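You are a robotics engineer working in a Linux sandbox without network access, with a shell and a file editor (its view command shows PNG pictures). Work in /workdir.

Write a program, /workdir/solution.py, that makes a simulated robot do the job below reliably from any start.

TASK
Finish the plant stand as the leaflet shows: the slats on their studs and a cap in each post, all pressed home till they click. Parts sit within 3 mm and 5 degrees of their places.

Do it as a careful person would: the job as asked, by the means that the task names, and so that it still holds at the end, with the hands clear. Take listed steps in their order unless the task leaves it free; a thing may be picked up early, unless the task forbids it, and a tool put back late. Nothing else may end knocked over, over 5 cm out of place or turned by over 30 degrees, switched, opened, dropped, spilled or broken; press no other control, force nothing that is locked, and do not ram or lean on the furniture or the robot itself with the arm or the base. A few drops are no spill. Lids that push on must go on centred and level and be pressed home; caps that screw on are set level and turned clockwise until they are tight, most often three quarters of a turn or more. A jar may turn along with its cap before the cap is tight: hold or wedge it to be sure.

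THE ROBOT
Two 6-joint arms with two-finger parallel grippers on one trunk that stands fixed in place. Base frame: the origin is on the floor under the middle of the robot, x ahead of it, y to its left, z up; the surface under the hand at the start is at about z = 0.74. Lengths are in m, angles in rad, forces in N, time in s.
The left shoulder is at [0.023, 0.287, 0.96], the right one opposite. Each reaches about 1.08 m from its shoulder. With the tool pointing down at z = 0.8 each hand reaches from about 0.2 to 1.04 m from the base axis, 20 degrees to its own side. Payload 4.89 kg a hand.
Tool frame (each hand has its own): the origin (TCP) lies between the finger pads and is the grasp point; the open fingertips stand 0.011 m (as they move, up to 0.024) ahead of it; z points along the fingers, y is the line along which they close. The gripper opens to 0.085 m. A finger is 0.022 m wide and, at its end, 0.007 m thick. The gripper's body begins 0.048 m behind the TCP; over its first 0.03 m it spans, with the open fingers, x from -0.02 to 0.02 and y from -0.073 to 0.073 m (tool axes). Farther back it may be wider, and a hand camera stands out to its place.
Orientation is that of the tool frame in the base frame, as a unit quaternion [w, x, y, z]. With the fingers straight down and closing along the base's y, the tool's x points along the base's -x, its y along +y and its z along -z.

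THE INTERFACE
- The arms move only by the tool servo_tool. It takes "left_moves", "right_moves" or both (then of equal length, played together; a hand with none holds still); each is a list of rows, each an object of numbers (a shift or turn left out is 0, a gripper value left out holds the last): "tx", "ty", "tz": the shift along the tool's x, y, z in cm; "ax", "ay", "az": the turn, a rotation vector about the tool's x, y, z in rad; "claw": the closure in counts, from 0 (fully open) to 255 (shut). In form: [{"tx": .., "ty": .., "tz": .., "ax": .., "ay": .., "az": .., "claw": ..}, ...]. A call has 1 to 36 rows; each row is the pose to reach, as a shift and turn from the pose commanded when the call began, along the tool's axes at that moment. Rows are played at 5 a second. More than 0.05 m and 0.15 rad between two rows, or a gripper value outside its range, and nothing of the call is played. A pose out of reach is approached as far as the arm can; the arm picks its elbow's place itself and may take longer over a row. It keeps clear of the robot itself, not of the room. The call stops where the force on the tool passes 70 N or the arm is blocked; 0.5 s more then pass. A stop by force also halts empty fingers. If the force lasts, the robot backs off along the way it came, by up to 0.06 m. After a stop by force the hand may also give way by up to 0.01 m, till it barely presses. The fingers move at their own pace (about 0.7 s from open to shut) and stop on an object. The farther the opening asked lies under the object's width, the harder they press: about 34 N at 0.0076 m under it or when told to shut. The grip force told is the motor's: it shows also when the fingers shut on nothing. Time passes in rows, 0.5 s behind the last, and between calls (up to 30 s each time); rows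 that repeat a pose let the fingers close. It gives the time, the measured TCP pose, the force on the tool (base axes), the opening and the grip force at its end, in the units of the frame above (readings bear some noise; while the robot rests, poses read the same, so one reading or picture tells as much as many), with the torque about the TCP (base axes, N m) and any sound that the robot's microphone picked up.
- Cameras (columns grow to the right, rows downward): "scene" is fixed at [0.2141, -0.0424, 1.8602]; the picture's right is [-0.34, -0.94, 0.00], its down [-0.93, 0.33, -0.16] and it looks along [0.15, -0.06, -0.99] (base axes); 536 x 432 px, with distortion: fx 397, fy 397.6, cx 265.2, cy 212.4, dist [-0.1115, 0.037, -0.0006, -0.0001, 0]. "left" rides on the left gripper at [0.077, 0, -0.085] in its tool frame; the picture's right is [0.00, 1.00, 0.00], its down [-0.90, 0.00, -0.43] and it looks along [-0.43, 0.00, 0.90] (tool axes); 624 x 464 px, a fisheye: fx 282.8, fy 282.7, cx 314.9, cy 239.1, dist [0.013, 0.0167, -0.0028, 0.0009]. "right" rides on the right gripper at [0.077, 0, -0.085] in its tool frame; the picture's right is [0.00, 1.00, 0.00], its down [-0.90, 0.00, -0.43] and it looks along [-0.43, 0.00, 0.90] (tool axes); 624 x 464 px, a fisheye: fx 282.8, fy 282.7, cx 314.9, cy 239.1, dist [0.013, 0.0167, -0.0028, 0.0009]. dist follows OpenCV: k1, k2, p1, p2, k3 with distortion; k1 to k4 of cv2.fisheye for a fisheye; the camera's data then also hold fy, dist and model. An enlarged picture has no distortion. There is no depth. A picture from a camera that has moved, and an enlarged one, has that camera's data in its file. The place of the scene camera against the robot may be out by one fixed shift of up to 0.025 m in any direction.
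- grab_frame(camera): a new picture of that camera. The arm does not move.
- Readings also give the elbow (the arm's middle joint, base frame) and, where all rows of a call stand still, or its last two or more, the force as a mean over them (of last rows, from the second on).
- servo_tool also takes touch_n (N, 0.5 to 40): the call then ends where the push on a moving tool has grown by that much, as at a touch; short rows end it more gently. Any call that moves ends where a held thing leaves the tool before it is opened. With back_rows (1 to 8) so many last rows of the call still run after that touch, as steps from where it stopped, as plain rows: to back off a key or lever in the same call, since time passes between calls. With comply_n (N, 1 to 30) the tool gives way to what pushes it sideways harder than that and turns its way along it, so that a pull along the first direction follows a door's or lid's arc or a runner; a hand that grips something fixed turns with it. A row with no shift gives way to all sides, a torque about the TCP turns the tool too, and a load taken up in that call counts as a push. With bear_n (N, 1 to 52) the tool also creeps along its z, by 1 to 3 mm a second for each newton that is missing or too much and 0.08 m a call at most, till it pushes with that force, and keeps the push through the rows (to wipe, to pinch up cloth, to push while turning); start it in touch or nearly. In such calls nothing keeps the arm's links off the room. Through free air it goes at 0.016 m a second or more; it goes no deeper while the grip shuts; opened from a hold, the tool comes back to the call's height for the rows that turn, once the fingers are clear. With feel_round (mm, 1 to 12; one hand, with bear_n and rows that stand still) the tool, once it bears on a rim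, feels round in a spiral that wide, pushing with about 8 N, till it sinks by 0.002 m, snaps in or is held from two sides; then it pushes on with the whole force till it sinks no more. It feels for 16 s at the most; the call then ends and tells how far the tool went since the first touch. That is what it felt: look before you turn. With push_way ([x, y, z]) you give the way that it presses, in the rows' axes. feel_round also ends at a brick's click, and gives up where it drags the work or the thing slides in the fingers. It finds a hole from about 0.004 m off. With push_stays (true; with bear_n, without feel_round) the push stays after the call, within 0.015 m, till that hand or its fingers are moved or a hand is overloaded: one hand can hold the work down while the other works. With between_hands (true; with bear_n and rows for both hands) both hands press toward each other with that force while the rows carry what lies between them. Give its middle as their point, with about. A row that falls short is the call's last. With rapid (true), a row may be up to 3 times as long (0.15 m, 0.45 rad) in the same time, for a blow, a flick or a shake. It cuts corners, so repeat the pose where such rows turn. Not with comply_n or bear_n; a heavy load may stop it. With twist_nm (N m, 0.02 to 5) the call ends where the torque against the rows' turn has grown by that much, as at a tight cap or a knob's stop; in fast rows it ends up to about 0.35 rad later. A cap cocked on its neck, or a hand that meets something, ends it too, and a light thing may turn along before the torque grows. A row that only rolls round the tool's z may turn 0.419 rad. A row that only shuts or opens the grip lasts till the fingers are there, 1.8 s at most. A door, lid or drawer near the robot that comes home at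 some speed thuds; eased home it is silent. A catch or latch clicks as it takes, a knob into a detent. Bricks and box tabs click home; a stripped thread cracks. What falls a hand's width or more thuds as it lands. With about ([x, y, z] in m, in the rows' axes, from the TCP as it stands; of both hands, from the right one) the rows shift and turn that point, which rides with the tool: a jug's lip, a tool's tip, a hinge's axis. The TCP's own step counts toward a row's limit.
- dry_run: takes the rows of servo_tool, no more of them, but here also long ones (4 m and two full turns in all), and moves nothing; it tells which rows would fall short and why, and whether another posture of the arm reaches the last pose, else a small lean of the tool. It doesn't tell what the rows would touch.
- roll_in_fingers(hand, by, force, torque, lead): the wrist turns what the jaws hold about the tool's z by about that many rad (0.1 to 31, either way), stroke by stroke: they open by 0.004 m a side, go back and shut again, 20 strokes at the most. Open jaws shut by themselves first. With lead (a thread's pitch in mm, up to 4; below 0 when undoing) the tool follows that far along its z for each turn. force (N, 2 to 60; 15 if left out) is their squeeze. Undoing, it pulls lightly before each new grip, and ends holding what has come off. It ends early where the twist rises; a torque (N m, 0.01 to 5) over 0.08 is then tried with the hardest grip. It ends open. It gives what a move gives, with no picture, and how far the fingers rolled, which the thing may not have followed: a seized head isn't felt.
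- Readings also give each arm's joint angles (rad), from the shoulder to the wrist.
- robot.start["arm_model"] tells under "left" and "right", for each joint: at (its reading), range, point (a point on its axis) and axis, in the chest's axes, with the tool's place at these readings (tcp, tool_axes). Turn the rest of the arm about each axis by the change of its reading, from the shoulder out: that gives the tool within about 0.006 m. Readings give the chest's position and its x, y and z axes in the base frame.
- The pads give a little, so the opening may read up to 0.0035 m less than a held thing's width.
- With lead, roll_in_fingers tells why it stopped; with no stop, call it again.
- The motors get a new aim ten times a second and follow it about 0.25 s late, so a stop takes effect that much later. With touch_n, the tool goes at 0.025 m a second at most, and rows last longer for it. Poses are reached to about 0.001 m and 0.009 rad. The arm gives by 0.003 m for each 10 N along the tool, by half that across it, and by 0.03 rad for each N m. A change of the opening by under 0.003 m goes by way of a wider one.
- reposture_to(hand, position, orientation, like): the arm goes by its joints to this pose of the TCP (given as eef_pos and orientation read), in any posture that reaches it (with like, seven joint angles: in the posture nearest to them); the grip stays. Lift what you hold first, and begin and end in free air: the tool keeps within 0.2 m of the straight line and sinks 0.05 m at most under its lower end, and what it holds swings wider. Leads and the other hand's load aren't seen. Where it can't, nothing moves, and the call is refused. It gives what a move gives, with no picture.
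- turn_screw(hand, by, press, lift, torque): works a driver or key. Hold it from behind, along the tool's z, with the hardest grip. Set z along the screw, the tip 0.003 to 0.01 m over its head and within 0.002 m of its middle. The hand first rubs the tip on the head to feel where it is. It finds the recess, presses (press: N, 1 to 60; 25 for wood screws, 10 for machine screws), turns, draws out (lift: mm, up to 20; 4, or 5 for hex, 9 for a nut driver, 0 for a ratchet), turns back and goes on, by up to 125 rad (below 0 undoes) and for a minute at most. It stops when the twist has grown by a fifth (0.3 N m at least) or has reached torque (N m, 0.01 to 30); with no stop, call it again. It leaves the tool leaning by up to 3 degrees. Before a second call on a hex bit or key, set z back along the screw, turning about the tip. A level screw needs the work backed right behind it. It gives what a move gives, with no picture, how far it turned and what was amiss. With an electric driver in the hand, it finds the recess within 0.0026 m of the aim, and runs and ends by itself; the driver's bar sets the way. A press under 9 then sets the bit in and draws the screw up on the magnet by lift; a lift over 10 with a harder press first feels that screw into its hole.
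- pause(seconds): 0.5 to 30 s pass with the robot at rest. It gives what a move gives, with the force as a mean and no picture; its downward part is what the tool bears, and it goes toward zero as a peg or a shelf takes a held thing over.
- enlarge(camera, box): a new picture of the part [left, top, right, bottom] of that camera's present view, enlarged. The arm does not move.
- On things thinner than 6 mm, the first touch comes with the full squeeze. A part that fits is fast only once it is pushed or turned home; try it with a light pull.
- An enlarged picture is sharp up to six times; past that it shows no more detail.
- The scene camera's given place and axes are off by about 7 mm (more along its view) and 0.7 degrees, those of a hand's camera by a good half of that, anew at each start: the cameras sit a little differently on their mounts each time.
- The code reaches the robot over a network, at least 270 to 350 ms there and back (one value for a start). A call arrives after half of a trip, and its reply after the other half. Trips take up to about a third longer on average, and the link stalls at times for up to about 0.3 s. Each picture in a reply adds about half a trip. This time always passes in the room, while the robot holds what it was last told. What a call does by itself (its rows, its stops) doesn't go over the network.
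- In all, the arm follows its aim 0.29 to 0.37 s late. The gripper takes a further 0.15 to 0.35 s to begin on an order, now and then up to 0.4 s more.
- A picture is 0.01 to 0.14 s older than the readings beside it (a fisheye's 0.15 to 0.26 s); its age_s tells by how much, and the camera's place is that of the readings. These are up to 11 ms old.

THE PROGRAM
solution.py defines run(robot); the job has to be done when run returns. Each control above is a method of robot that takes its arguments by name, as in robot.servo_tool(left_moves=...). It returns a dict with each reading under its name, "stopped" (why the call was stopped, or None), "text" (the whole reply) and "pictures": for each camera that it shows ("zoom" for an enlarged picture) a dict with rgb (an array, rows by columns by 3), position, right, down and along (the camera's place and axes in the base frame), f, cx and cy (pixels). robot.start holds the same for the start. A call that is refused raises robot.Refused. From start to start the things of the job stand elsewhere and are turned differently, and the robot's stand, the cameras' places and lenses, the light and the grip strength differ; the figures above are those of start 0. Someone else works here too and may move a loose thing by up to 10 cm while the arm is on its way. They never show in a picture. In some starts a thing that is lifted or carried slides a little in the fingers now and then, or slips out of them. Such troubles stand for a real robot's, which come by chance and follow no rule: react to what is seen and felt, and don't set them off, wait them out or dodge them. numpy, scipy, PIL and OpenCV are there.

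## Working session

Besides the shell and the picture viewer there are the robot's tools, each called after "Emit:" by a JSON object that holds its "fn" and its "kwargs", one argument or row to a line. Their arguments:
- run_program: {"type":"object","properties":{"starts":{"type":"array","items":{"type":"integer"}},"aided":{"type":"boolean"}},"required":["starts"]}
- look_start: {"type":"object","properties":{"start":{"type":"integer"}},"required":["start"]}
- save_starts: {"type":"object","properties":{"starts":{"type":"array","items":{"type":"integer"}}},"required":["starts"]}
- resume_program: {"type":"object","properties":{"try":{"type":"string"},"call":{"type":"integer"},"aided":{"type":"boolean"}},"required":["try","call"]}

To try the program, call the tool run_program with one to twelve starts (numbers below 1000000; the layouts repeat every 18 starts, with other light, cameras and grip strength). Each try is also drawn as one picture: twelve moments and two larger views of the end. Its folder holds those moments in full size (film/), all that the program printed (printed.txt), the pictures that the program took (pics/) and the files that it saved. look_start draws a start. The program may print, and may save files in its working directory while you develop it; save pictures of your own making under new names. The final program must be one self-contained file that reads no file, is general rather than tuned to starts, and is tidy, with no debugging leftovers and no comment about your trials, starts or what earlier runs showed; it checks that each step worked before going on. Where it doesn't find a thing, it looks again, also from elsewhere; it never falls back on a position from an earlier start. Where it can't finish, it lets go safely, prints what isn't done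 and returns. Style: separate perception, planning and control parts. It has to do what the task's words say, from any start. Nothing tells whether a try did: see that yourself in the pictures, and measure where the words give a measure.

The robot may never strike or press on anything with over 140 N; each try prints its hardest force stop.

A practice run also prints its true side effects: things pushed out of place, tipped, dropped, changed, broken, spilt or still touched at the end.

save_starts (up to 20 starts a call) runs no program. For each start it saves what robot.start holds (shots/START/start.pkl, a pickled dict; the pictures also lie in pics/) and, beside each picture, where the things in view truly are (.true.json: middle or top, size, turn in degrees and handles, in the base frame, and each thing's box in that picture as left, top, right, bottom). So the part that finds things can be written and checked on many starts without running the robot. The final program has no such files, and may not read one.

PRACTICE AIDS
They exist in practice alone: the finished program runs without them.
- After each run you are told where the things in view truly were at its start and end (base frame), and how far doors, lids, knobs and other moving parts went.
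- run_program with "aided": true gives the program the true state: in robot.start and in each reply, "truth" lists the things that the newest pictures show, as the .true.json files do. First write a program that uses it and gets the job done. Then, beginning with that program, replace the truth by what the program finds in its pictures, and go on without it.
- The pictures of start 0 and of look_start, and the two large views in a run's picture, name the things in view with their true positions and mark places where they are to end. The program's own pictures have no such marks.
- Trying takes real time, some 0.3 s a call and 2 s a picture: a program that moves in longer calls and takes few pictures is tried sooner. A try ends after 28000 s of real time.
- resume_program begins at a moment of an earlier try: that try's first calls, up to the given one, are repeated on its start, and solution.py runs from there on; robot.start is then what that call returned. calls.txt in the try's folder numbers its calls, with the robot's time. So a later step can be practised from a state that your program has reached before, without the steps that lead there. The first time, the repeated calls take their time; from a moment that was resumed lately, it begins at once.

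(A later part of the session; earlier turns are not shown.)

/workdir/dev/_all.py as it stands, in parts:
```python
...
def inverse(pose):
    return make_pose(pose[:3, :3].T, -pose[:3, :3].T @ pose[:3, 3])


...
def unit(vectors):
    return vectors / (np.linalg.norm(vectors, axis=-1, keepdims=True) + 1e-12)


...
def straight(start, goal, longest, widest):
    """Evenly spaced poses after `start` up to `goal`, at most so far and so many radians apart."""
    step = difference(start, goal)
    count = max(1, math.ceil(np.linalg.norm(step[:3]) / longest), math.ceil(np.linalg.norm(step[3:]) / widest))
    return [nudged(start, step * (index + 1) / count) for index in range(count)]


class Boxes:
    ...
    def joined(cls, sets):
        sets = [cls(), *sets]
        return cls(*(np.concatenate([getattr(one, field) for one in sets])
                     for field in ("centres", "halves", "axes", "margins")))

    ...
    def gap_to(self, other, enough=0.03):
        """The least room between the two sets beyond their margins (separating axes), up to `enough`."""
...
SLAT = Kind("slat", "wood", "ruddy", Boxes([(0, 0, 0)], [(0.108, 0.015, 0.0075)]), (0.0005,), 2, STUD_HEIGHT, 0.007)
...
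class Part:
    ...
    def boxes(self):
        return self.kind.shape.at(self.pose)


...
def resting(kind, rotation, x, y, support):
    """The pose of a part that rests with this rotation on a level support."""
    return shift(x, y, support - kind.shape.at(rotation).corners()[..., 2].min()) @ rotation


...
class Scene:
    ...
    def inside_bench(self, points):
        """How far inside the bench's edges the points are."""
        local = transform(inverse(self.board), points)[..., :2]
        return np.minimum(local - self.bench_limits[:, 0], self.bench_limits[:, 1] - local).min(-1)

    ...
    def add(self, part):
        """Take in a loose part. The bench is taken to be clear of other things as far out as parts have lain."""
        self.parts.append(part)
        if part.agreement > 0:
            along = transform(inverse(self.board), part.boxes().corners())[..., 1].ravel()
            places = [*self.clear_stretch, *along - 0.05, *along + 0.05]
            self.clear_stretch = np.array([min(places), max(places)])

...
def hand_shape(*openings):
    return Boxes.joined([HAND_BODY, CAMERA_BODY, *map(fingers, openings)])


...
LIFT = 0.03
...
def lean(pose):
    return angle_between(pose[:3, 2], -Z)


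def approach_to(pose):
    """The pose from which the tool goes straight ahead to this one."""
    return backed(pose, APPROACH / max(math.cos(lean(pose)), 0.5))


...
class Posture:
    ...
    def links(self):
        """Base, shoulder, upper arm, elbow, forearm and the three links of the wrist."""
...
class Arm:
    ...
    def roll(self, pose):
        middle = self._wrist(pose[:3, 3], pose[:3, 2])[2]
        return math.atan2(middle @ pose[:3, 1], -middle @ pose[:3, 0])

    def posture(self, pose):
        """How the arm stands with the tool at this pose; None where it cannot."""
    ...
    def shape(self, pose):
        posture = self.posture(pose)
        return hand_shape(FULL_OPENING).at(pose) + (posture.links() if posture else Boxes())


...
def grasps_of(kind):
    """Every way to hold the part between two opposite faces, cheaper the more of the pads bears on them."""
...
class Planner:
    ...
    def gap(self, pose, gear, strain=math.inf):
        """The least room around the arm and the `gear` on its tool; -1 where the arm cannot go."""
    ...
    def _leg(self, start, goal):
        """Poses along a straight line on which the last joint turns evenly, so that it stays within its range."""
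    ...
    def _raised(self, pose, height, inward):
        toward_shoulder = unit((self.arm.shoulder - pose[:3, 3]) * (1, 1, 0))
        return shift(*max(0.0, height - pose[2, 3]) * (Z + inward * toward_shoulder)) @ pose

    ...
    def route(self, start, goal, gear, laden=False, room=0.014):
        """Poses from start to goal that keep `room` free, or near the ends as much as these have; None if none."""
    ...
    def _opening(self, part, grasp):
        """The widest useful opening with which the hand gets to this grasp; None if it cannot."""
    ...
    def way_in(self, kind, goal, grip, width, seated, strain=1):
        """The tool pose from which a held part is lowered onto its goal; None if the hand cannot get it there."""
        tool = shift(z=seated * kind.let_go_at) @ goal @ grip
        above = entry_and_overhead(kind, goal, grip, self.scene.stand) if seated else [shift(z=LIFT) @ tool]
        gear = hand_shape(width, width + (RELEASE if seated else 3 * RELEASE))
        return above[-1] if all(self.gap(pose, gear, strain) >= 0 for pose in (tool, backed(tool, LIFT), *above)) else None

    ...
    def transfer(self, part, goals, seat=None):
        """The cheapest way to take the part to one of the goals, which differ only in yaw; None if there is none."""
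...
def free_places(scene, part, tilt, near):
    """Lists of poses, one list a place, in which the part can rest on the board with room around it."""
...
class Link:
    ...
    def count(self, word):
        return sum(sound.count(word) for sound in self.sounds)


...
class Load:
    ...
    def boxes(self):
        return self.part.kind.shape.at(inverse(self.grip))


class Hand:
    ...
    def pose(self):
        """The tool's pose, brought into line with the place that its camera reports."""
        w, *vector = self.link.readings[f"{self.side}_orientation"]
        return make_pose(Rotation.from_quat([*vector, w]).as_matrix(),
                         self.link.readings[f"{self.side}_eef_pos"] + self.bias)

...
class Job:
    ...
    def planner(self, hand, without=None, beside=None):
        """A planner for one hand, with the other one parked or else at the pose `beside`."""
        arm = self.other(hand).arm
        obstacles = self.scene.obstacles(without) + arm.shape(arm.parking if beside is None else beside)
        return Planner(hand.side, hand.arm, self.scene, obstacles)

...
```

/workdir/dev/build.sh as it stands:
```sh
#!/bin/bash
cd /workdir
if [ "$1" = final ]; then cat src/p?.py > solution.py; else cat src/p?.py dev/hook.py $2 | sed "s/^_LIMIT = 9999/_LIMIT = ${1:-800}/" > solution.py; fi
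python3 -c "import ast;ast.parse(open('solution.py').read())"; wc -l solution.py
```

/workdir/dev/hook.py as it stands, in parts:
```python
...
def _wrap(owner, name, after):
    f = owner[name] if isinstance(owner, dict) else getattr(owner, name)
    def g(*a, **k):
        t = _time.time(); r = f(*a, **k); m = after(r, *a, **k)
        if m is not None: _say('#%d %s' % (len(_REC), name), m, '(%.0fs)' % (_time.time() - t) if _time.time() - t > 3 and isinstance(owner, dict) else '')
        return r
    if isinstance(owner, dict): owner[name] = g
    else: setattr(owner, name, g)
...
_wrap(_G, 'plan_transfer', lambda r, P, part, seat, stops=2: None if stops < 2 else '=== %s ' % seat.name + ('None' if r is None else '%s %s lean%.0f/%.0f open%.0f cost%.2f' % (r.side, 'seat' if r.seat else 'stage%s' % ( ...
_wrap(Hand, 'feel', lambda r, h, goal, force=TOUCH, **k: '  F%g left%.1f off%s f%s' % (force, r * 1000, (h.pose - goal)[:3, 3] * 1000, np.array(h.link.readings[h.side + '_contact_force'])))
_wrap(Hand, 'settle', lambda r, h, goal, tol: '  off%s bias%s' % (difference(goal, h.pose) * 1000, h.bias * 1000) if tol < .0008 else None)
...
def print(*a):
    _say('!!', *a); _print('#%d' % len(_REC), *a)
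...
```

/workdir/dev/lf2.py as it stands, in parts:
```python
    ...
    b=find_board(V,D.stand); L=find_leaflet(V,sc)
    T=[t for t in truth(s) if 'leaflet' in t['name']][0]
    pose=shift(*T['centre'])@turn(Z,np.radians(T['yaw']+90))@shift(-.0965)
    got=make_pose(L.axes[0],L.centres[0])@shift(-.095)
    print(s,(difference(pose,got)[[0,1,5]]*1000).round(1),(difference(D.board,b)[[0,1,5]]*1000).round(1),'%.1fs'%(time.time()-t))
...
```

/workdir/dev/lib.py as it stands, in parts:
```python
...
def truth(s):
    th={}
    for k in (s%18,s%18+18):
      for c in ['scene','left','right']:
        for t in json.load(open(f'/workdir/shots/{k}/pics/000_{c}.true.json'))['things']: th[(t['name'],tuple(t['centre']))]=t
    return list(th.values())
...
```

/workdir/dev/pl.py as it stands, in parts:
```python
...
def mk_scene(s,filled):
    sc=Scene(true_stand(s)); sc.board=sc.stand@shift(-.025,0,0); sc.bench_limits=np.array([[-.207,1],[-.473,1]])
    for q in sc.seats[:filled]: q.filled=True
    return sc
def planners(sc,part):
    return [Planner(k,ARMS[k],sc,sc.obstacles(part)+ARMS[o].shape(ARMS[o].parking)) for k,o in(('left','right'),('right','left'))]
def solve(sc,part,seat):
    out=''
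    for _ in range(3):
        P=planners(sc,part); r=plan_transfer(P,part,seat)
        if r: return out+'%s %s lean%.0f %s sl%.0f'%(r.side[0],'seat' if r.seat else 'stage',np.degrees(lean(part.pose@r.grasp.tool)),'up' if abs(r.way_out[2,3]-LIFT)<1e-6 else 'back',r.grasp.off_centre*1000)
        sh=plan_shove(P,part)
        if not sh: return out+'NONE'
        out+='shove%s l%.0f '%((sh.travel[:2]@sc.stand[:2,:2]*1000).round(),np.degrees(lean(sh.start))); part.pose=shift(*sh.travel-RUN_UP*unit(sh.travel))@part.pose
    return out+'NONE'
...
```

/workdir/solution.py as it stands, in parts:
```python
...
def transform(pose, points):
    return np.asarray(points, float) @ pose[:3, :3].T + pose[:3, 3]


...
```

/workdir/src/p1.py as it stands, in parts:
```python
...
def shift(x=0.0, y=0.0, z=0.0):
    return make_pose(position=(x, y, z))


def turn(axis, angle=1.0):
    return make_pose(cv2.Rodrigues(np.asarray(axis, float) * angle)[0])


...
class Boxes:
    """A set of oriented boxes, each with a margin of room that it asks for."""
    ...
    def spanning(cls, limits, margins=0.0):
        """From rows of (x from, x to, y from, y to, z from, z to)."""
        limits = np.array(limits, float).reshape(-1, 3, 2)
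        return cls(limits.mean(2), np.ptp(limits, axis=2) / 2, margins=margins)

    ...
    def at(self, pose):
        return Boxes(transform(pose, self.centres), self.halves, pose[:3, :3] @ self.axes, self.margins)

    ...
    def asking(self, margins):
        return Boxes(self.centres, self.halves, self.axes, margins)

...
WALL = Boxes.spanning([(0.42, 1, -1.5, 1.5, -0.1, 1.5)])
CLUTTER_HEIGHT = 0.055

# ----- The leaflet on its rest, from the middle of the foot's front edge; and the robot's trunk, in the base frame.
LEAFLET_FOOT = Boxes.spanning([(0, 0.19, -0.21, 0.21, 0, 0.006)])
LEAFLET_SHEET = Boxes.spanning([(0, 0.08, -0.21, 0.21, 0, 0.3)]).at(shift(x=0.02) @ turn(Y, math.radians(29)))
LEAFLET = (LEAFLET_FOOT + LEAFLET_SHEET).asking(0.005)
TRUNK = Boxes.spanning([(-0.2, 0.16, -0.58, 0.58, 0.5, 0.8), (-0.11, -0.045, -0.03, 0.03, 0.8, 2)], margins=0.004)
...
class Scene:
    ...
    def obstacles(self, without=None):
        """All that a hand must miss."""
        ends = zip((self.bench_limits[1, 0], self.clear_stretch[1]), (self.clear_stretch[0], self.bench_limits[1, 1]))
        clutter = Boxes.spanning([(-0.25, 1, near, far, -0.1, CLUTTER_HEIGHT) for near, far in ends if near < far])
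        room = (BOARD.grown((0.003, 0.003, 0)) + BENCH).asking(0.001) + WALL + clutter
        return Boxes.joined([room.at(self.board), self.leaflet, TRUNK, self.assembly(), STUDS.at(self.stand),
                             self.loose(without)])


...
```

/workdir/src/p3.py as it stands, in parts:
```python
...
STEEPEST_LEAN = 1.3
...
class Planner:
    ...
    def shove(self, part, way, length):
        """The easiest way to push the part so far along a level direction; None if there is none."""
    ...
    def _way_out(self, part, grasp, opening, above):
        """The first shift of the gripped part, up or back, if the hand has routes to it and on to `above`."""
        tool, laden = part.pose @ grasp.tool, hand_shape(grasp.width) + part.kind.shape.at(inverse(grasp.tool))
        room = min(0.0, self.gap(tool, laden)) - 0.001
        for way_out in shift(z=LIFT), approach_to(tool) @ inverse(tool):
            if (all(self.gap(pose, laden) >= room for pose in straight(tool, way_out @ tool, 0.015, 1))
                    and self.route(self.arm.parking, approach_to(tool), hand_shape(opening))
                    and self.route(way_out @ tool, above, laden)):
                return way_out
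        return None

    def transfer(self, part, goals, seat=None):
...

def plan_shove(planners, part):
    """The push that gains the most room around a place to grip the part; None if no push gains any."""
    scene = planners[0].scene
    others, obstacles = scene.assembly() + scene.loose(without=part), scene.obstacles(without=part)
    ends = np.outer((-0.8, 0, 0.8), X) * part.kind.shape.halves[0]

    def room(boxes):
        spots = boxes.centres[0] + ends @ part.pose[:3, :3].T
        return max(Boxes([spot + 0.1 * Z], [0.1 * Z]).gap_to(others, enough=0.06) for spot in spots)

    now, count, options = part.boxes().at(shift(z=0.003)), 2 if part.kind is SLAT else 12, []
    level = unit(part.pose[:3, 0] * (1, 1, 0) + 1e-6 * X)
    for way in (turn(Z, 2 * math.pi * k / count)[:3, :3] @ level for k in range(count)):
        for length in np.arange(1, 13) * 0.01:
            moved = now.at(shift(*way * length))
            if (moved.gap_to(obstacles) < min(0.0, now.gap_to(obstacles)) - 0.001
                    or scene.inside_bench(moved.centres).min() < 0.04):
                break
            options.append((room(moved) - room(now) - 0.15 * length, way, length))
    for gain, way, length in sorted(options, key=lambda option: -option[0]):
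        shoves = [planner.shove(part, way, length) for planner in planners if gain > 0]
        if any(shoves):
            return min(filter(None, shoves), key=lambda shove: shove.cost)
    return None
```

View /tmp/a.png

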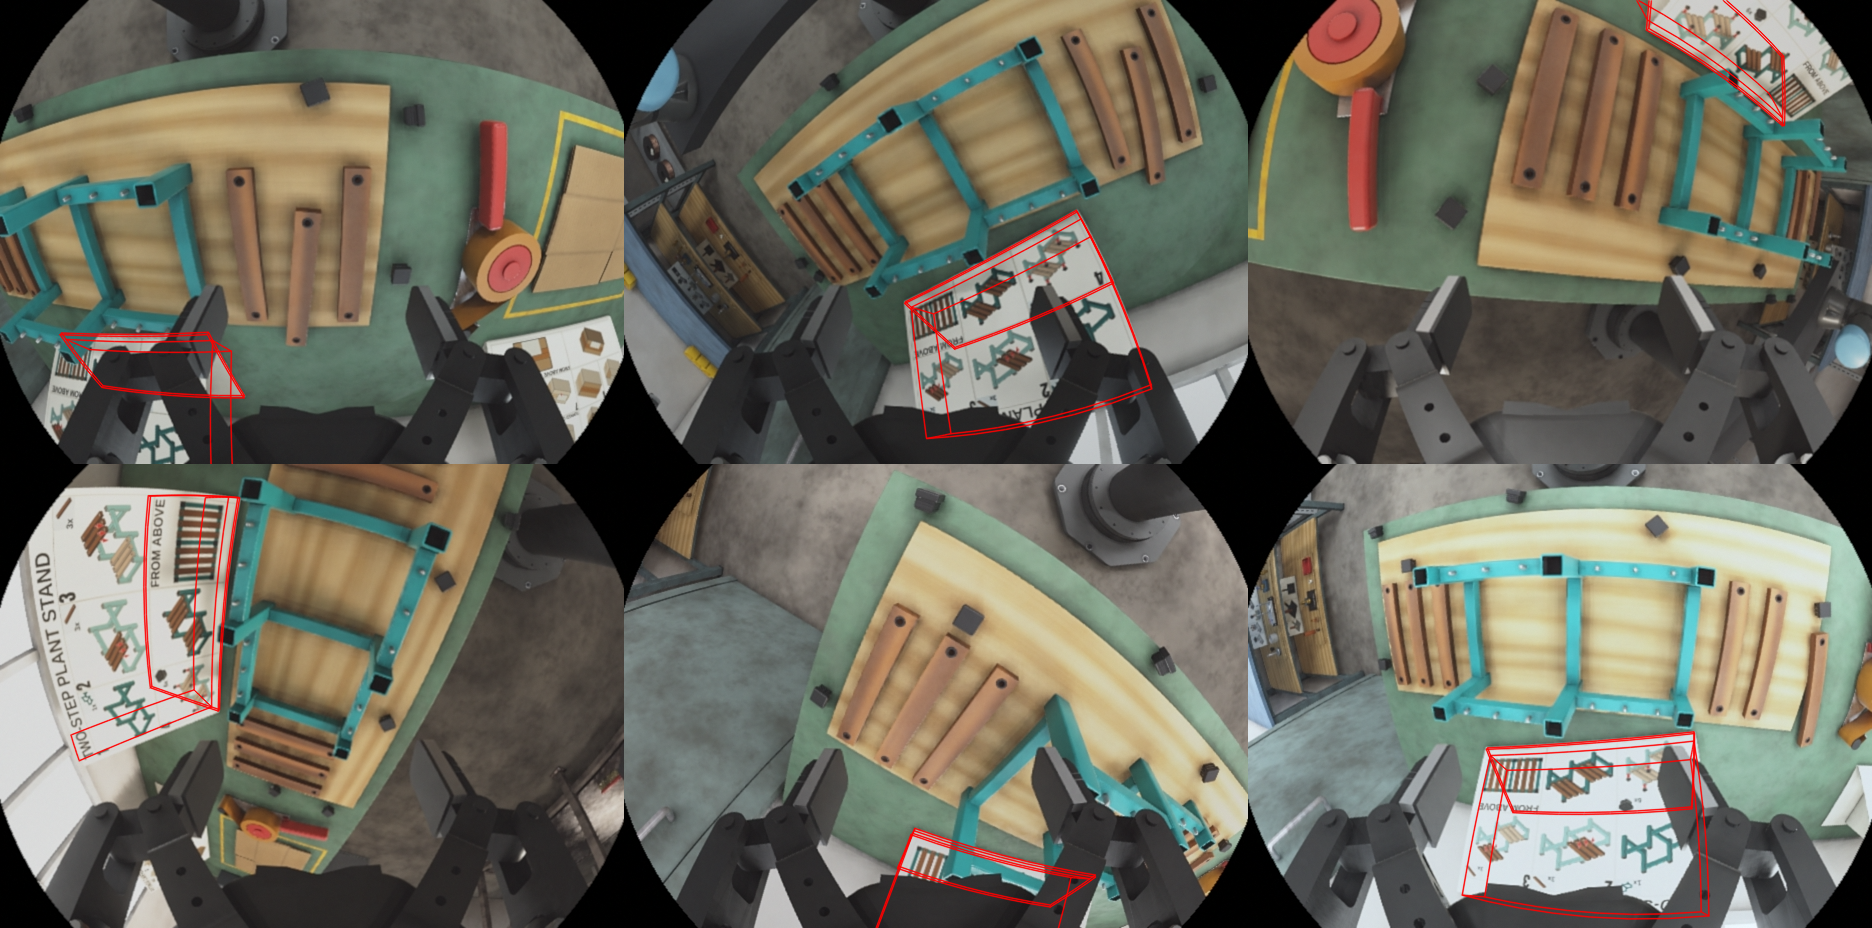

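```bash
cd /workdir; python3 - <<'E'
def rep(a,b,n=1):
    global s
    assert s.count(a)>=1,a
    s=s.replace(a,b) if n==0 else s.replace(a,b,n)
p='src/p1.py'; s=open(p).read()
rep("CLUTTER_HEIGHT = 0.055\n","CLUTTER = ((-0.25, 0.055), (0.2, 0.28))     # from which x on other things on the bench may be how tall\n")
rep('''        clutter = Boxes.spanning([(-0.25, 1, near, far, -0.1, CLUTTER_HEIGHT) for near, far in ends if near < far])
''','''        clutter = Boxes.spanning([(x, 1, *end, -0.1, top) for end in ends for x, top in CLUTTER if end[0] < end[1]])
''')
rep("(LEAFLET_FOOT + LEAFLET_SHEET).asking(0.005)","(LEAFLET_FOOT + LEAFLET_SHEET).asking(0.007)")
open(p,'w').write(s)
p='dev/pl.py'; s=open(p).read()
rep("    for q in sc.seats[:filled]","""    T=[t for t in truth(s) if 'leaflet' in t['name']]
    sc.leaflet=LEAFLET.at(shift(*T[0]['centre'][:2],.74)@turn(Z,np.radians(T[0]['yaw']+90))@shift(-.0935) if T else sc.stand@shift(.19,0,-.01))
    for q in sc.seats[:filled]""")
open(p,'w').write(s)
E
(timeout 550 python3 dev/pl.py cap 2 > /tmp/o1.txt 2>&1 &); sleep 3; timeout 500 python3 dev/pl.py slat 17 16 1 11; cat /tmp/o1.txt
```

```text
17 -0.025 -0.203 l stage lean24 up sl100 4s
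17 0 -0.2 shove[98.  0.] l40 r stage lean24 up sl80 16s
17 0.01 0.2 shove[-108.    0.] l40 r seat lean18 back sl30 13s
17 0.04 0.199 l stage lean0 back sl100 3s
17 -0.01 -0.199 shove[-88.   0.] l40 l seat lean24 back sl30 15s
16 -0.025 -0.203 shove[-68.  -1.] l40 NONE 23s
16 0 -0.2 shove[-98.   0.] l40 NONE 37s
16 0.01 0.2 shove[-108.    0.] l40 r seat lean18 back sl30 15s
16 0.04 0.199 l stage lean0 back sl100 2s
16 -0.01 -0.199 shove[-88.   0.] l40 NONE 38s
1 -0.025 -0.203 r stage lean24 up sl100 2s
1 0 -0.2 shove[98.  0.] l40 NONE 14s
1 0.01 0.2 shove[88.  0.] l40 l stage lean18 up sl80 9s
1 0.04 0.199 shove[58.  0.] l40 l stage lean18 up sl80 7s
1 -0.01 -0.199 shove[-88.   0.] l40 r seat lean30 up sl30 8s
11 -0.025 -0.203 r stage lean24 up sl100 3s
11 0 -0.2 shove[98.  0.] l40 r seat lean30 back sl30 11s
11 0.01 0.2 NONE 10s
11 0.04 0.199 NONE 9s
11 -0.01 -0.199 shove[-88.  -0.] l40 r seat lean30 up sl30 14s
2 -0.095 0.085 10 l stage lean48 back sl6 6s
2 -0.07 0.085 30 NONE 34s
2 -0.095 -0.085 20 l stage lean42 back sl6 5s
2 -0.06 -0.085 40 NONE 35s
2 0 -0.085 0 NONE 33s
2 0.08 -0.085 15 NONE 37s
2 0.09 0.085 5 NONE 33s
2 0 0.2 20 l seat lean0 up sl0 0s
2 0 0.026 0 NONE 19s
2 -0.125 0 10 l seat lean24 up sl0 2s
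2 0.125 0.17 0 l seat lean6 up sl6 1s
```

```bash
cd /workdir; cat > dev/pl2.py <<'E'
from pl import *
from collections import Counter
for s,x,y,n in [(16,-.09,-.2,5),(1,.09,-.2,5),(11,.01,.2,2)]:
    sc=mk_scene(s,n); part=Part(SLAT,sc.stand@resting(SLAT,np.eye(4),x,y,0),1); sc.add(part)
    for P in planners(sc,part):
        C=Counter(); ok=[]
        for g in grasps_of(SLAT):
            t=part.pose@g.tool
            if lean(t)>1.3: continue
            p=P.arm.posture(t)
            if p is None: C['noposture']+=1
            elif p.strain>1: C['strain']+=1
            elif not P._opening(part,g): C['blocked']+=1
            else: C['ok']+=1; ok.append((round(g.tool[0,3]*1000),round(np.degrees(lean(t)))))
        print(s,P.side,dict(C),sorted(set(ok))[:30])
E
python3 dev/pl2.py
```

```text
16 left {'blocked': 1732, 'ok': 14} [(-98, 6), (-97, 6), (-80, 0)]
16 right {'noposture': 520, 'strain': 749, 'blocked': 477} []
1 left {'noposture': 1658, 'strain': 46, 'blocked': 42} []
1 right {'blocked': 466, 'strain': 52, 'noposture': 1228} []
11 left {'blocked': 916, 'strain': 46, 'noposture': 784} []
11 right {'blocked': 328, 'strain': 360, 'noposture': 1058} []
```

```bash
cd /workdir; cat > dev/pl2.py <<'E'
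from pl import *
for s,x,y,n in [(16,-.09,-.2,5)]:
    sc=mk_scene(s,n); part=Part(SLAT,sc.stand@resting(SLAT,np.eye(4),x,y,0),1); sc.add(part)
    P=planners(sc,part)[0]
    for g in grasps_of(SLAT):
        t=part.pose@g.tool
        if lean(t)<1.3 and P._opening(part,g):
            laden=hand_shape(g.width)+SLAT.shape.at(inverse(g.tool))
            print(g.tool[:3,3].round(3),t[:3,2].round(2),t[:3,0].round(2),'roll%.2f'%P.arm.roll(t),P._opening(part,g),[round(1000*P.gap(shift(z=z)@t,laden)) for z in(0,.015,.03,.06,.1,.15,.2)],bool(P.route(P.arm.parking,approach_to(t),hand_shape(.04))))
    for goals in free_places(sc,part,np.eye(4),sc.stand@sc.seats[n].place): print([ (g[:2,3].round(2),round(np.degrees(np.arctan2(g[1,0],g[0,0]))),bool(P.transfer(part,[g]))) for g in goals])
E
python3 dev/pl2.py
```

```text
[-0.08   0.     0.019] [ 0.  0. -1.] [-1.  0. -0.] roll-1.06 0.052 [-1, 1, 1, 2, 2, 2, 20] True
[-0.08   0.     0.021] [ 0.  0. -1.] [-1.  0. -0.] roll-1.06 0.052 [-1, 1, 1, 2, 2, 2, 20] True
[-0.08   0.     0.022] [ 0.  0. -1.] [-1.  0. -0.] roll-1.06 0.052 [-1, 1, 1, 2, 2, 2, 20] True
[-0.08   0.     0.024] [ 0.  0. -1.] [-1.  0. -0.] roll-1.06 0.052 [-1, 1, 1, 2, 2, 2, 20] True
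[-0.08   0.     0.026] [ 0.  0. -1.] [-1.  0. -0.] roll-1.06 0.052 [-1, 1, 1, 2, 2, 2, 20] True
[-0.08   0.     0.027] [ 0.  0. -1.] [-1.  0. -0.] roll-1.06 0.052 [-1, 1, 1, 2, 2, 2, 20] True
[-0.08   0.     0.029] [ 0.  0. -1.] [-1.  0. -0.] roll-1.06 0.052 [-1, 1, 1, 2, 2, 2, 20] True
[-0.098  0.     0.019] [-0.1   0.   -0.99] [-0.99  0.    0.1 ] roll-1.05 0.052 [-1, 1, 0, 0, 0, 0, 16] True
[-0.098  0.     0.021] [-0.1   0.   -0.99] [-0.99  0.    0.1 ] roll-1.05 0.052 [-1, 1, 0, 0, 0, 0, 17] True
[-0.098  0.     0.022] [-0.1   0.   -0.99] [-0.99  0.    0.1 ] roll-1.05 0.052 [-1, 1, 0, 0, 0, 0, 17] True
[-0.098  0.     0.023] [-0.1   0.   -0.99] [-0.99  0.    0.1 ] roll-1.05 0.052 [-1, 1, 0, 0, 0, 0, 17] True
[-0.097  0.     0.025] [-0.1   0.   -0.99] [-0.99  0.    0.1 ] roll-1.05 0.052 [-1, 1, 0, 0, 0, 0, 17] True
[-0.097  0.     0.027] [-0.1   0.   -0.99] [-0.99  0.    0.1 ] roll-1.05 0.052 [-1, 1, 0, 0, 0, 0, 17] True
[-0.097  0.     0.028] [-0.1   0.   -0.99] [-0.99  0.    0.1 ] roll-1.05 0.052 [-1, 1, 0, 0, 0, 1, 17] True
[(array([ 0.42, -0.29]), 0, False), (array([ 0.42, -0.29]), 180, False)]
[(array([ 0.26, -0.09]), 90, False), (array([ 0.26, -0.09]), -90, False)]
[(array([0.42, 0.27]), 0, False), (array([0.42, 0.27]), 180, False)]
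[(array([ 0.26, -0.21]), 90, False), (array([ 0.26, -0.21]), -90, False)]
[(array([0.26, 0.03]), 90, False), (array([0.26, 0.03]), -90, False)]
[(array([0.26, 0.15]), 90, False), (array([0.26, 0.15]), -90, False)]
[(array([0.26, 0.27]), 90, False), (array([0.26, 0.27]), -90, False)]
```

```bash
cd /workdir; cat > dev/pl2.py <<'E'
from pl import *
s,x,y,n=16,-.09,-.2,5
sc=mk_scene(s,n); part=Part(SLAT,sc.stand@resting(SLAT,np.eye(4),x,y,0),1); sc.add(part)
P=planners(sc,part)[0]
g=[g for g in grasps_of(SLAT) if lean(part.pose@g.tool)<1.3 and P._opening(part,g)][0]; t=part.pose@g.tool
laden=hand_shape(g.width)+SLAT.shape.at(inverse(g.tool))
for goals in free_places(sc,part,np.eye(4),sc.stand@sc.seats[n].place)[:3]:
  for goal in goals:
    above=P.way_in(SLAT,goal,g.tool,g.width,False)
    print(goal[:2,3].round(2),P.gap(goal@g.tool,laden),above is not None, above is not None and [bool(P.route(shift(z=LIFT)@t,above,laden,room=r)) for r in(.014,.007,.002)])
for inward in(0,.4,-.4,1):
    print(inward,[round(1000*P.gap(p,laden)) for p in P._leg(shift(z=LIFT)@t,P._raised(shift(z=LIFT)@t,.95,inward))])
E
python3 dev/pl2.py
```

```text
[ 0.42 -0.29] -0.0010000000000000451 True [False, False, False]
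[ 0.42 -0.29] -0.0010000000000000451 True [False, False, False]
[ 0.26 -0.09] -0.019999999999999983 False False
[ 0.26 -0.09] -0.019999999999999983 False False
[0.42 0.27] -0.0010000000000000451 False False
[0.42 0.27] -1.0 False False
0 [2, 2, 2, 2, 4, 4]
0.4 [-7, -16, -25, -22, 2, 26, 26]
-0.4 [-3, -10, -17, -24, -22, -8, -8]
1 [-17, -19, -2, -14, -1, 15, 30, 30]
```

```bash
cd /workdir; python3 - <<'E'
def rep(a,b,n=1):
    global s
    assert s.count(a)>=1,a
    s=s.replace(a,b) if n==0 else s.replace(a,b,n)
p='src/p3.py'; s=open(p).read()
rep('''        """The first shift of the gripped part, up or back, if the hand has routes to it and on to `above`."""
        tool, laden = part.pose @ grasp.tool, hand_shape(grasp.width) + part.kind.shape.at(inverse(grasp.tool))
        room = min(0.0, self.gap(tool, laden)) - 0.001
        for way_out in shift(z=LIFT), approach_to(tool) @ inverse(tool):
            if (all(self.gap(pose, laden) >= room for pose in straight(tool, way_out @ tool, 0.015, 1))
                    and self.route(self.arm.parking, approach_to(tool), hand_shape(opening))
                    and self.route(way_out @ tool, above, laden)):
                return way_out
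        return None
''','''        """The gripped part's first shift (up, aslant or back) with a route on to `above`; None if there is none."""
        tool, laden = part.pose @ grasp.tool, hand_shape(grasp.width) + part.kind.shape.at(inverse(grasp.tool))
        if not self.route(self.arm.parking, approach_to(tool), hand_shape(opening)):
            return None
        room = min(0.0, self.gap(tool, laden)) - 0.001
        ways_out = [shift(*LIFT * Z + aside * tool[:3, 1] * (1, 1, 0)) for aside in (0, 0.02, -0.02)]
        return next((way_out for way_out in ways_out + [approach_to(tool) @ inverse(tool)]
                     if all(self.gap(pose, laden) >= room for pose in straight(tool, way_out @ tool, 0.01, 1))
                     and self.route(way_out @ tool, above, laden)), None)

    def grip_cost(self, part):
        """The cost of the easiest grasp that the hand gets to."""
        options = sorted(((grasp.cost + lean(part.pose @ grasp.tool), grasp) for grasp in grasps_of(part.kind)
                          if lean(part.pose @ grasp.tool) < STEEPEST_LEAN), key=lambda option: option[0])
        return next((cost for cost, grasp in options if self._opening(part, grasp)), math.inf)
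''')
i=s.index('def plan_shove')
s=s[:i]+'''def plan_shove(planners, part):
    """The push after which the part is easiest to grip; None if no push helps."""
    scene, now, count = planners[0].scene, part.boxes().at(shift(z=0.003)), 2 if part.kind is SLAT else 8
    obstacles, level = scene.obstacles(without=part), unit(part.pose[:3, 0] * (1, 1, 0) + 1e-6 * X)
    room, options = min(0.0, now.gap_to(obstacles)) - 0.001, []
    for k, length in itertools.product(range(count), (0.03, 0.06, 0.09)):
        way = turn(Z, 2 * math.pi * k / count)[:3, :3] @ level
        sweep = Boxes.joined(now.at(shift(*way * done)) for done in np.linspace(0, length, 10))
        if sweep.gap_to(obstacles) >= room and scene.inside_bench(sweep.centres[-1]) > 0.04:
            shoves = list(filter(None, (planner.shove(part, way, length) for planner in planners)))
            moved = Part(part.kind, shift(*way * length) @ part.pose)
            then = min(planner.grip_cost(moved) for planner in planners) if shoves else math.inf
            options += [(then + shove.cost + 3 * length, shove) for shove in shoves if then < math.inf]
    return min(options, key=lambda option: option[0], default=(0, None))[1]
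'''
open(p,'w').write(s)
p='dev/pl.py'; s=open(p).read()
rep("'up' if abs(r.way_out[2,3]-LIFT)<1e-6 else 'back'","(r.way_out[:3,3]*1000).round()")
open(p,'w').write(s)
E
(timeout 550 python3 dev/pl.py slat 2 7 15 6 > /tmp/o1.txt 2>&1 &); sleep 3; timeout 500 python3 dev/pl.py slat 17 16 1 11; sleep 20; cat /tmp/o1.txt
```

```text
17 -0.025 -0.203 l stage lean24 [ 0.  0. 30.] sl100 3s
17 0 -0.2 shove[-98.   0.] l40 l seat lean24 [-22.   0.  50.] sl30 20s
17 0.01 0.2 shove[-98.   0.] l40 l stage lean6 [ 0.  0. 30.] sl80 15s
17 0.04 0.199 l stage lean0 [ 0. 20. 30.] sl100 3s
17 -0.01 -0.199 shove[-98.   0.] l40 l seat lean24 [ 0.  0. 30.] sl30 29s
16 -0.025 -0.203 shove[98.  2.] l26 l stage lean6 [ 0.  0. 30.] sl100 28s
16 0 -0.2 shove[-98.   0.] l40 shove[-38.   0.] l26 NONE 78s
16 0.01 0.2 shove[-98.   0.] l40 l stage lean12 [ 0.  0. 30.] sl80 18s
16 0.04 0.199 l stage lean0 [ 0.  0. 50.] sl100 2s
16 -0.01 -0.199 shove[-98.   0.] l40 shove[-38.   0.] l13 NONE 72s
1 -0.025 -0.203 r stage lean24 [ 0.  0. 30.] sl100 1s
1 0 -0.2 shove[-98.   0.] l40 r seat lean30 [ 0.  0. 30.] sl30 13s
1 0.01 0.2 shove[68.  0.] l40 l stage lean18 [ 0.  0. 30.] sl100 12s
1 0.04 0.199 shove[38.  0.] l40 l stage lean18 [ 0.  0. 30.] sl100 10s
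1 -0.01 -0.199 shove[-98.   0.] l40 r seat lean24 [ 0.  0. 30.] sl30 13s
11 -0.025 -0.203 r stage lean24 [ 0.  0. 30.] sl100 3s
11 0 -0.2 shove[-98.  -0.] l40 r seat lean30 [ 0.  0. 30.] sl30 19s
11 0.01 0.2 NONE 8s
11 0.04 0.199 NONE 7s
11 -0.01 -0.199 shove[-98.  -0.] l40 r seat lean24 [ 0.  0. 30.] sl30 17s
2 -0.025 -0.203 l stage lean24 [ 0.  0. 30.] sl100 3s
2 0 -0.2 shove[-98.   0.] l40 l seat lean30 [-29.   0.  50.] sl30 18s
2 0.01 0.2 shove[98.  0.] l40 r seat lean6 [ 0.  0. 30.] sl30 14s
2 0.04 0.199 l stage lean0 [ 0. 20. 30.] sl100 4s
2 -0.01 -0.199 shove[-98.   0.] l40 l seat lean24 [ 0.  0. 30.] sl30 16s
7 -0.025 -0.203 l stage lean24 [  0. -20.  30.] sl100 6s
7 0 -0.2 shove[-98.   0.] l40 l stage lean0 [ 0.  0. 30.] sl80 34s
7 0.01 0.2 shove[-98.   0.] l40 r stage lean0 [ 0.  0. 30.] sl60 18s
7 0.04 0.199 l stage lean0 [ 0. 20. 30.] sl100 2s
7 -0.01 -0.199 shove[-98.   0.] l40 l seat lean24 [  0. -20.  30.] sl30 32s
15 -0.025 -0.203 r stage lean24 [ 0.  0. 30.] sl100 1s
15 0 -0.2 NONE 17s
15 0.01 0.2 NONE 13s
15 0.04 0.199 NONE 8s
15 -0.01 -0.199 NONE 10s
6 -0.025 -0.203 r stage lean24 [ 0.  0. 30.] sl100 3s
6 0 -0.2 shove[-98.  -0.] l40 r seat lean30 [ 0.  0. 30.] sl30 24s
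6 0.01 0.2 NONE 9s
6 0.04 0.199 NONE 8s
6 -0.01 -0.199 shove[-98.  -0.] l40 r seat lean24 [ 0.  0. 30.] sl30 20s
```

```bash
cd /workdir; cat >> dev/pl2.py <<'E'
goal=free_places(sc,part,np.eye(4),sc.stand@sc.seats[n].place)[0][0]; above=P.way_in(SLAT,goal,g.tool,g.width,False)
for aside in (0,.02,-.02):
    w=shift(*LIFT*Z+aside*t[:3,1]*(1,1,0)); print(aside,[round(1000*P.gap(p,laden)) for p in straight(t,w@t,.01,1)],[round(1000*P.gap(p,laden)) for p in P._leg(w@t,above)],P.arm.roll(t),P.arm.roll(above))
    q=above; posture=P.arm.posture(q); print('  ',(laden.at(q)+posture.links()[3:]).gap_to(P.obstacles), laden.at(q).gap_to(posture.links()[:5]),posture.links()[5:].gap_to(posture.links()[:3]))
E
python3 dev/pl2.py | tail -6
```

```text
0 [1, 1, 1, 1] [-6, -7, 0, 20, 20] -1.0591163469542932 -1.0129064576928992
   0.020000000000000025 0.03 0.03
0.02 [-3, -8, -13, -18] [-8, -1, -8, 0, 20, 20] -1.0591163469542932 -1.0129064576928992
   0.020000000000000025 0.03 0.03
-0.02 [-1, -6, -10, -15] [-19, -7, 5, 20, 20] -1.0591163469542932 -1.0129064576928992
   0.020000000000000025 0.03 0.03
```

```bash
cd /workdir; python3 - <<'E'
p='dev/hook.py'; s=open(p).read()
s=s.replace("_wrap(Hand, 'feel'","_wrap(_G, 'plan_shove', lambda r, P, part: 'None' if r is None else '%s travel%s lean%.0f' % (r.side, r.travel * 1000, np.degrees(lean(r.start))))\n_wrap(_G, 'find_leaflet', lambda r, V, sc: transform(inverse(sc.stand), r.centres[0]) * 1000)\n_wrap(Hand, 'feel'",1)
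open(p,'w').write(s)
E
dev/build.sh 900; python3 -m pyflakes solution.py 2>/dev/null | head; grep -n "LEAFLET_AND_WALL\|CLUTTER_HEIGHT\|_has_routes" solution.py
```

```text
2200 solution.py
```

Emit:
{"fn": "run_program", "kwargs": {
  "starts": [36,38,39,40,43,44,45,46,48,49,50,51],
  "aided": true
}}

```text
start 36: the simulator could not run this start; take another

start 38: the program ran to its end; ended at 1376 s after 491 calls; force stops 0; side effects: none; picture: runs/014_start38/film.png
truly, at the start (base frame, m): wooden slat middle [0.54, 0.235, 0.757], turned -90.0 degrees; wooden slat middle [0.59, 0.3, 0.757], turned -96.0 degrees; wooden slat middle [0.54, 0.365, 0.757], turned -90.0 degrees; wooden slat middle [0.54, -0.255, 0.757], turned -90.0 degrees; wooden slat middle [0.54, -0.32, 0.757], turned -90.0 degrees; wooden slat middle [0.54, -0.385, 0.757], turned -90.0 degrees; square tube cap middle [0.574, 0.433, 0.751], turned 89.0 degrees; square tube cap middle [0.352, 0.319, 0.761], turned -70.0 degrees; square tube cap middle [0.371, 0.428, 0.752], turned 9.0 degrees; square tube cap middle [0.31, -0.122, 0.752], turned 92.0 degrees; square tube cap middle [0.57, -0.459, 0.751], turned -107.0 degrees; square tube cap middle [0.621, -0.435, 0.751], turned -151.0 degrees; red tape gun middle [0.514, 0.564, 0.769], turned 10.0 degrees; stand frame middle [0.53, -0.01, 0.823], turned -90.0 degrees; stand parts board middle [0.505, -0.01, 0.745], turned -90.0 degrees
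truly, at the end (base frame, m): wooden slat middle [0.53, 0.028, 0.823], turned -90.0 degrees; wooden slat middle [0.53, 0.075, 0.823], turned -90.0 degrees; wooden slat middle [0.53, 0.122, 0.823], turned -90.0 degrees; wooden slat middle [0.53, -0.048, 0.883], turned -90.0 degrees; wooden slat middle [0.53, -0.142, 0.883], turned -90.0 degrees; wooden slat middle [0.53, -0.095, 0.883], turned -90.0 degrees; square tube cap middle [0.625, 0.16, 0.835], turned 90.0 degrees; square tube cap middle [0.435, 0.16, 0.835], turned -90.0 degrees; square tube cap middle [0.625, -0.01, 0.895], turned -90.0 degrees; square tube cap middle [0.435, -0.01, 0.895], turned -90.0 degrees; square tube cap middle [0.435, -0.18, 0.895], turned -91.0 degrees; square tube cap middle [0.625, -0.18, 0.895], turned -90.0 degrees; red tape gun middle [0.514, 0.564, 0.769], turned 10.0 degrees
truly, parts that move: fittings carton right top flap turns from 90 (shut) to 0 (open) degrees: -0 at the start, -0 to -0 on the way, -0 at the end; fittings carton right wall turns from 90 (shut) to 0 (open) degrees: 2 at the start, 2 to 2 on the way, 2 at the end; fittings carton back top flap turns from 90 (shut) to 0 (open) degrees: 0 at the start, 0 to 0 on the way, 0 at the end; fittings carton right bottom flap turns from 90 (shut) to 0 (open) degrees: -0 at the start, -0 to -0 on the way, -0 at the end; fittings carton back bottom flap turns from 90 (shut) to 0 (open) degrees: 0 at the start, 0 to 0 on the way, 0 at the end
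#165 high slat 2: the slat is no longer where it was
#407 cap 5: the cap has left the fingers
#491 All slats and caps have clicked home.
calls 491

start 39: the simulator could not run this start; take another

start 40: the simulator could not run this start; take another

start 43: the simulator could not run this start; take another

start 44: the program ran to its end; ended at 1124 s after 406 calls; force stops 0; side effects: none; picture: runs/014_start44/film.png
truly, at the start (base frame, m): wooden slat middle [0.54, 0.235, 0.757], turned -90.0 degrees; wooden slat middle [0.54, 0.3, 0.757], turned -90.0 degrees; wooden slat middle [0.582, 0.422, 0.747], turned -94.0 degrees; wooden slat middle [0.581, -0.254, 0.757], turned 83.0 degrees; wooden slat middle [0.54, -0.32, 0.757], turned -90.0 degrees; wooden slat middle [0.572, -0.388, 0.757], turned -98.0 degrees; square tube cap middle [0.319, 0.194, 0.752], turned 8.0 degrees; square tube cap middle [0.423, 0.442, 0.751], turned -83.0 degrees; square tube cap middle [0.348, 0.371, 0.761], turned -177.0 degrees; square tube cap middle [0.342, -0.024, 0.761], turned 83.0 degrees; square tube cap middle [0.354, -0.322, 0.761], turned 23.0 degrees; square tube cap middle [0.459, -0.464, 0.751], turned -176.0 degrees; stand frame middle [0.53, -0.01, 0.823], turned -90.0 degrees; stand parts board middle [0.505, -0.01, 0.745], turned -90.0 degrees; stand leaflet middle [0.827, -0.008, 0.873], turned -88.0 degrees
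truly, at the end (base frame, m): wooden slat middle [0.53, 0.028, 0.823], turned -90.0 degrees; wooden slat middle [0.53, 0.122, 0.823], turned -90.0 degrees; wooden slat middle [0.53, 0.075, 0.823], turned -90.0 degrees; wooden slat middle [0.53, -0.048, 0.883], turned 90.0 degrees; wooden slat middle [0.53, -0.095, 0.883], turned -90.0 degrees; wooden slat middle [0.53, -0.142, 0.883], turned -90.0 degrees; square tube cap middle [0.435, -0.01, 0.895], turned -180.0 degrees; square tube cap middle [0.625, 0.16, 0.835], turned -90.0 degrees; square tube cap middle [0.435, 0.16, 0.835], turned -180.0 degrees; square tube cap middle [0.625, -0.01, 0.895], turned 90.0 degrees; square tube cap middle [0.435, -0.18, 0.895], turned -1.0 degrees; square tube cap middle [0.625, -0.18, 0.895], turned 180.0 degrees; red tape gun middle [0.514, 0.564, 0.769], turned 10.0 degrees
truly, parts that move: fittings carton right wall turns from 90 (shut) to 0 (open) degrees: 2 at the start, 2 to 2 on the way, 2 at the end; fittings carton back top flap turns from 90 (shut) to 0 (open) degrees: 0 at the start, 0 to 0 on the way, 0 at the end; fittings carton back wall turns from 90 (shut) to 0 (open) degrees: 178 at the start, 178 to 178 on the way, 178 at the end
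#406 All slats and caps have clicked home.
calls 406

start 45: the program ran to its end; ended at 1154 s after 429 calls; force stops 0; side effects: none; picture: runs/014_start45/film.png
truly, at the start (base frame, m): wooden slat middle [0.54, 0.135, 0.757], turned -90.0 degrees; wooden slat middle [0.54, 0.2, 0.757], turned -90.0 degrees; wooden slat middle [0.578, 0.299, 0.757], turned -74.0 degrees; wooden slat middle [0.54, -0.355, 0.757], turned -90.0 degrees; wooden slat middle [0.523, -0.424, 0.757], turned -94.0 degrees; wooden slat middle [0.54, -0.485, 0.757], turned -90.0 degrees; square tube cap middle [0.32, 0.126, 0.752], turned 88.0 degrees; square tube cap middle [0.35, 0.203, 0.761], turned -171.0 degrees; square tube cap middle [0.426, 0.33, 0.751], turned 106.0 degrees; square tube cap middle [0.502, -0.557, 0.751], turned -24.0 degrees; square tube cap middle [0.373, -0.274, 0.761], turned -174.0 degrees; square tube cap middle [0.42, -0.563, 0.751], turned -169.0 degrees; stand frame middle [0.53, -0.11, 0.823], turned -90.0 degrees; stand parts board middle [0.505, -0.11, 0.745], turned -90.0 degrees
truly, at the end (base frame, m): wooden slat middle [0.53, -0.071, 0.823], turned -90.0 degrees; wooden slat middle [0.53, -0.024, 0.823], turned -90.0 degrees; wooden slat middle [0.53, 0.023, 0.823], turned -90.0 degrees; wooden slat middle [0.53, -0.147, 0.883], turned -90.0 degrees; wooden slat middle [0.53, -0.194, 0.883], turned -90.0 degrees; wooden slat middle [0.53, -0.241, 0.883], turned -90.0 degrees; square tube cap middle [0.625, 0.061, 0.835], turned 180.0 degrees; square tube cap middle [0.625, -0.109, 0.895], turned -180.0 degrees; square tube cap middle [0.435, 0.06, 0.835], turned 90.0 degrees; square tube cap middle [0.435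, -0.11, 0.895], turned 0.0 degrees; square tube cap middle [0.435, -0.28, 0.895], turned -180.0 degrees; square tube cap middle [0.625, -0.279, 0.895], turned -90.0 degrees; red tape gun middle [0.514, 0.464, 0.769], turned 10.0 degrees
truly, parts that move: fittings carton right top flap turns from 90 (shut) to 0 (open) degrees: -0 at the start, -0 to -0 on the way, -0 at the end; fittings carton right wall turns from 90 (shut) to 0 (open) degrees: 2 at the start, 2 to 2 on the way, 2 at the end; fittings carton back top flap turns from 90 (shut) to 0 (open) degrees: 0 at the start, 0 to 0 on the way, 0 at the end; fittings carton right bottom flap turns from 90 (shut) to 0 (open) degrees: -0 at the start, -0 to -0 on the way, -0 at the end; fittings carton back bottom flap turns from 90 (shut) to 0 (open) degrees: 0 at the start, 0 to 0 on the way, 0 at the end
#429 All slats and caps have clicked home.
calls 429

start 46: the simulator could not run this start; take another

start 48: the simulator could not run this start; take another

start 49: the simulator could not run this start; take another

start 50: the simulator could not run this start; take another

start 51: the program ran to its end; ended at 1125 s after 410 calls; force stops 0; side effects: none; picture: runs/014_start51/film.png
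truly, at the start (base frame, m): wooden slat middle [0.817, 0.474, 0.747], turned -88.0 degrees; wooden slat middle [0.89, 0.35, 0.757], turned -90.0 degrees; wooden slat middle [0.89, 0.415, 0.757], turned -90.0 degrees; wooden slat middle [0.878, -0.198, 0.757], turned 101.0 degrees; wooden slat middle [0.89, -0.27, 0.757], turned -90.0 degrees; wooden slat middle [0.89, -0.335, 0.757], turned -90.0 degrees; square tube cap middle [0.696, 0.361, 0.761], turned 25.0 degrees; square tube cap middle [0.71, 0.111, 0.761], turned -4.0 degrees; square tube cap middle [0.969, 0.275, 0.761], turned -110.0 degrees; square tube cap middle [0.69, -0.387, 0.751], turned 129.0 degrees; square tube cap middle [0.708, -0.247, 0.761], turned -56.0 degrees; square tube cap middle [0.715, -0.136, 0.761], turned 120.0 degrees
truly, at the end (base frame, m): wooden slat middle [0.88, 0.172, 0.823], turned -90.0 degrees; wooden slat middle [0.88, 0.078, 0.823], turned -90.0 degrees; wooden slat middle [0.88, 0.125, 0.823], turned -90.0 degrees; wooden slat middle [0.88, 0.002, 0.883], turned 90.0 degrees; wooden slat middle [0.88, -0.045, 0.883], turned -90.0 degrees; wooden slat middle [0.88, -0.092, 0.883], turned -90.0 degrees; square tube cap middle [0.785, 0.21, 0.835], turned 0.0 degrees; square tube cap middle [0.975, 0.04, 0.895], turned 0.0 degrees; square tube cap middle [0.975, 0.21, 0.835], turned -90.0 degrees; square tube cap middle [0.785, -0.13, 0.895], turned 180.0 degrees; square tube cap middle [0.975, -0.13, 0.895], turned -90.0 degrees; square tube cap middle [0.785, 0.04, 0.895], turned 90.0 degrees
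truly, parts that move: fittings carton right wall turns from 90 (shut) to 0 (open) degrees: 2 at the start, 2 to 2 on the way, 2 at the end; fittings carton right bottom flap turns from 90 (shut) to 0 (open) degrees: -0 at the start, -0 to -0 on the way, -0 at the end; fittings carton back wall turns from 90 (shut) to 0 (open) degrees: 178 at the start, 178 to 178 on the way, 178 at the end; fittings carton right top flap turns from 90 (shut) to 0 (open) degrees: -0 at the start, -0 to -0 on the way, -0 at the end; fittings carton back bottom flap turns from 90 (shut) to 0 (open) degrees: 0 at the start, 0 to 0 on the way, 0 at the end
#410 All slats and caps have clicked home.
calls 410
```

```bash
cd /workdir; ls -d runs/014_*; for d in runs/014_*; do echo "$d: $(ls $d | tr '\n' ' ')"; done; df -h /workdir /tmp | cat; free -m; du -sh runs; ps aux --sort=-%mem | head -5 | cut -c1-160
```

```text
runs/014_start36
runs/014_start38
runs/014_start39
runs/014_start40
runs/014_start43
runs/014_start44
runs/014_start45
runs/014_start46
runs/014_start48
runs/014_start49
runs/014_start50
runs/014_start51
runs/014_start36: pics printed.txt solution.py 
runs/014_start38: calls.txt film film.png log.txt pics printed.txt rec.pkl snaps.pkl solution.py 
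runs/014_start39: pics printed.txt solution.py 
runs/014_start40: pics printed.txt solution.py 
runs/014_start43: pics printed.txt solution.py 
runs/014_start44: calls.txt film film.png log.txt pics printed.txt rec.pkl snaps.pkl solution.py 
runs/014_start45: calls.txt film film.png log.txt pics printed.txt rec.pkl snaps.pkl solution.py 
runs/014_start46: pics printed.txt solution.py 
runs/014_start48: pics printed.txt solution.py 
runs/014_start49: pics printed.txt solution.py 
runs/014_start50: pics printed.txt solution.py 
runs/014_start51: calls.txt film film.png log.txt pics printed.txt rec.pkl snaps.pkl solution.py 
Filesystem      Size  Used Avail Use% Mounted on
/dev/vda        252G  3.1G   79G   4% /
/dev/vda        252G  3.1G   79G   4% /
               total        used        free      shared  buff/cache   available
Mem:            3984         288        3787          13          64        3695
Swap:              0           0           0
1.6G	runs
USER       PID %CPU %MEM    VSZ   RSS TTY      STAT START   TIME COMMAND
root         1  0.4  0.3  66396 14160 ?        S<Ll Dec22   2:14 /process_api --firecracker-init --addr 0.0.0.0:2024 --max-ws-buffer-size 32768 --block-local-co
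agent    12795  0.0  0.1   7112  4236 ?        R    02:57   0:00 ps aux --sort=-%mem
agent    12797  0.0  0.0   7696  3404 ?        S    02:57   0:00 cut -c1-160
```

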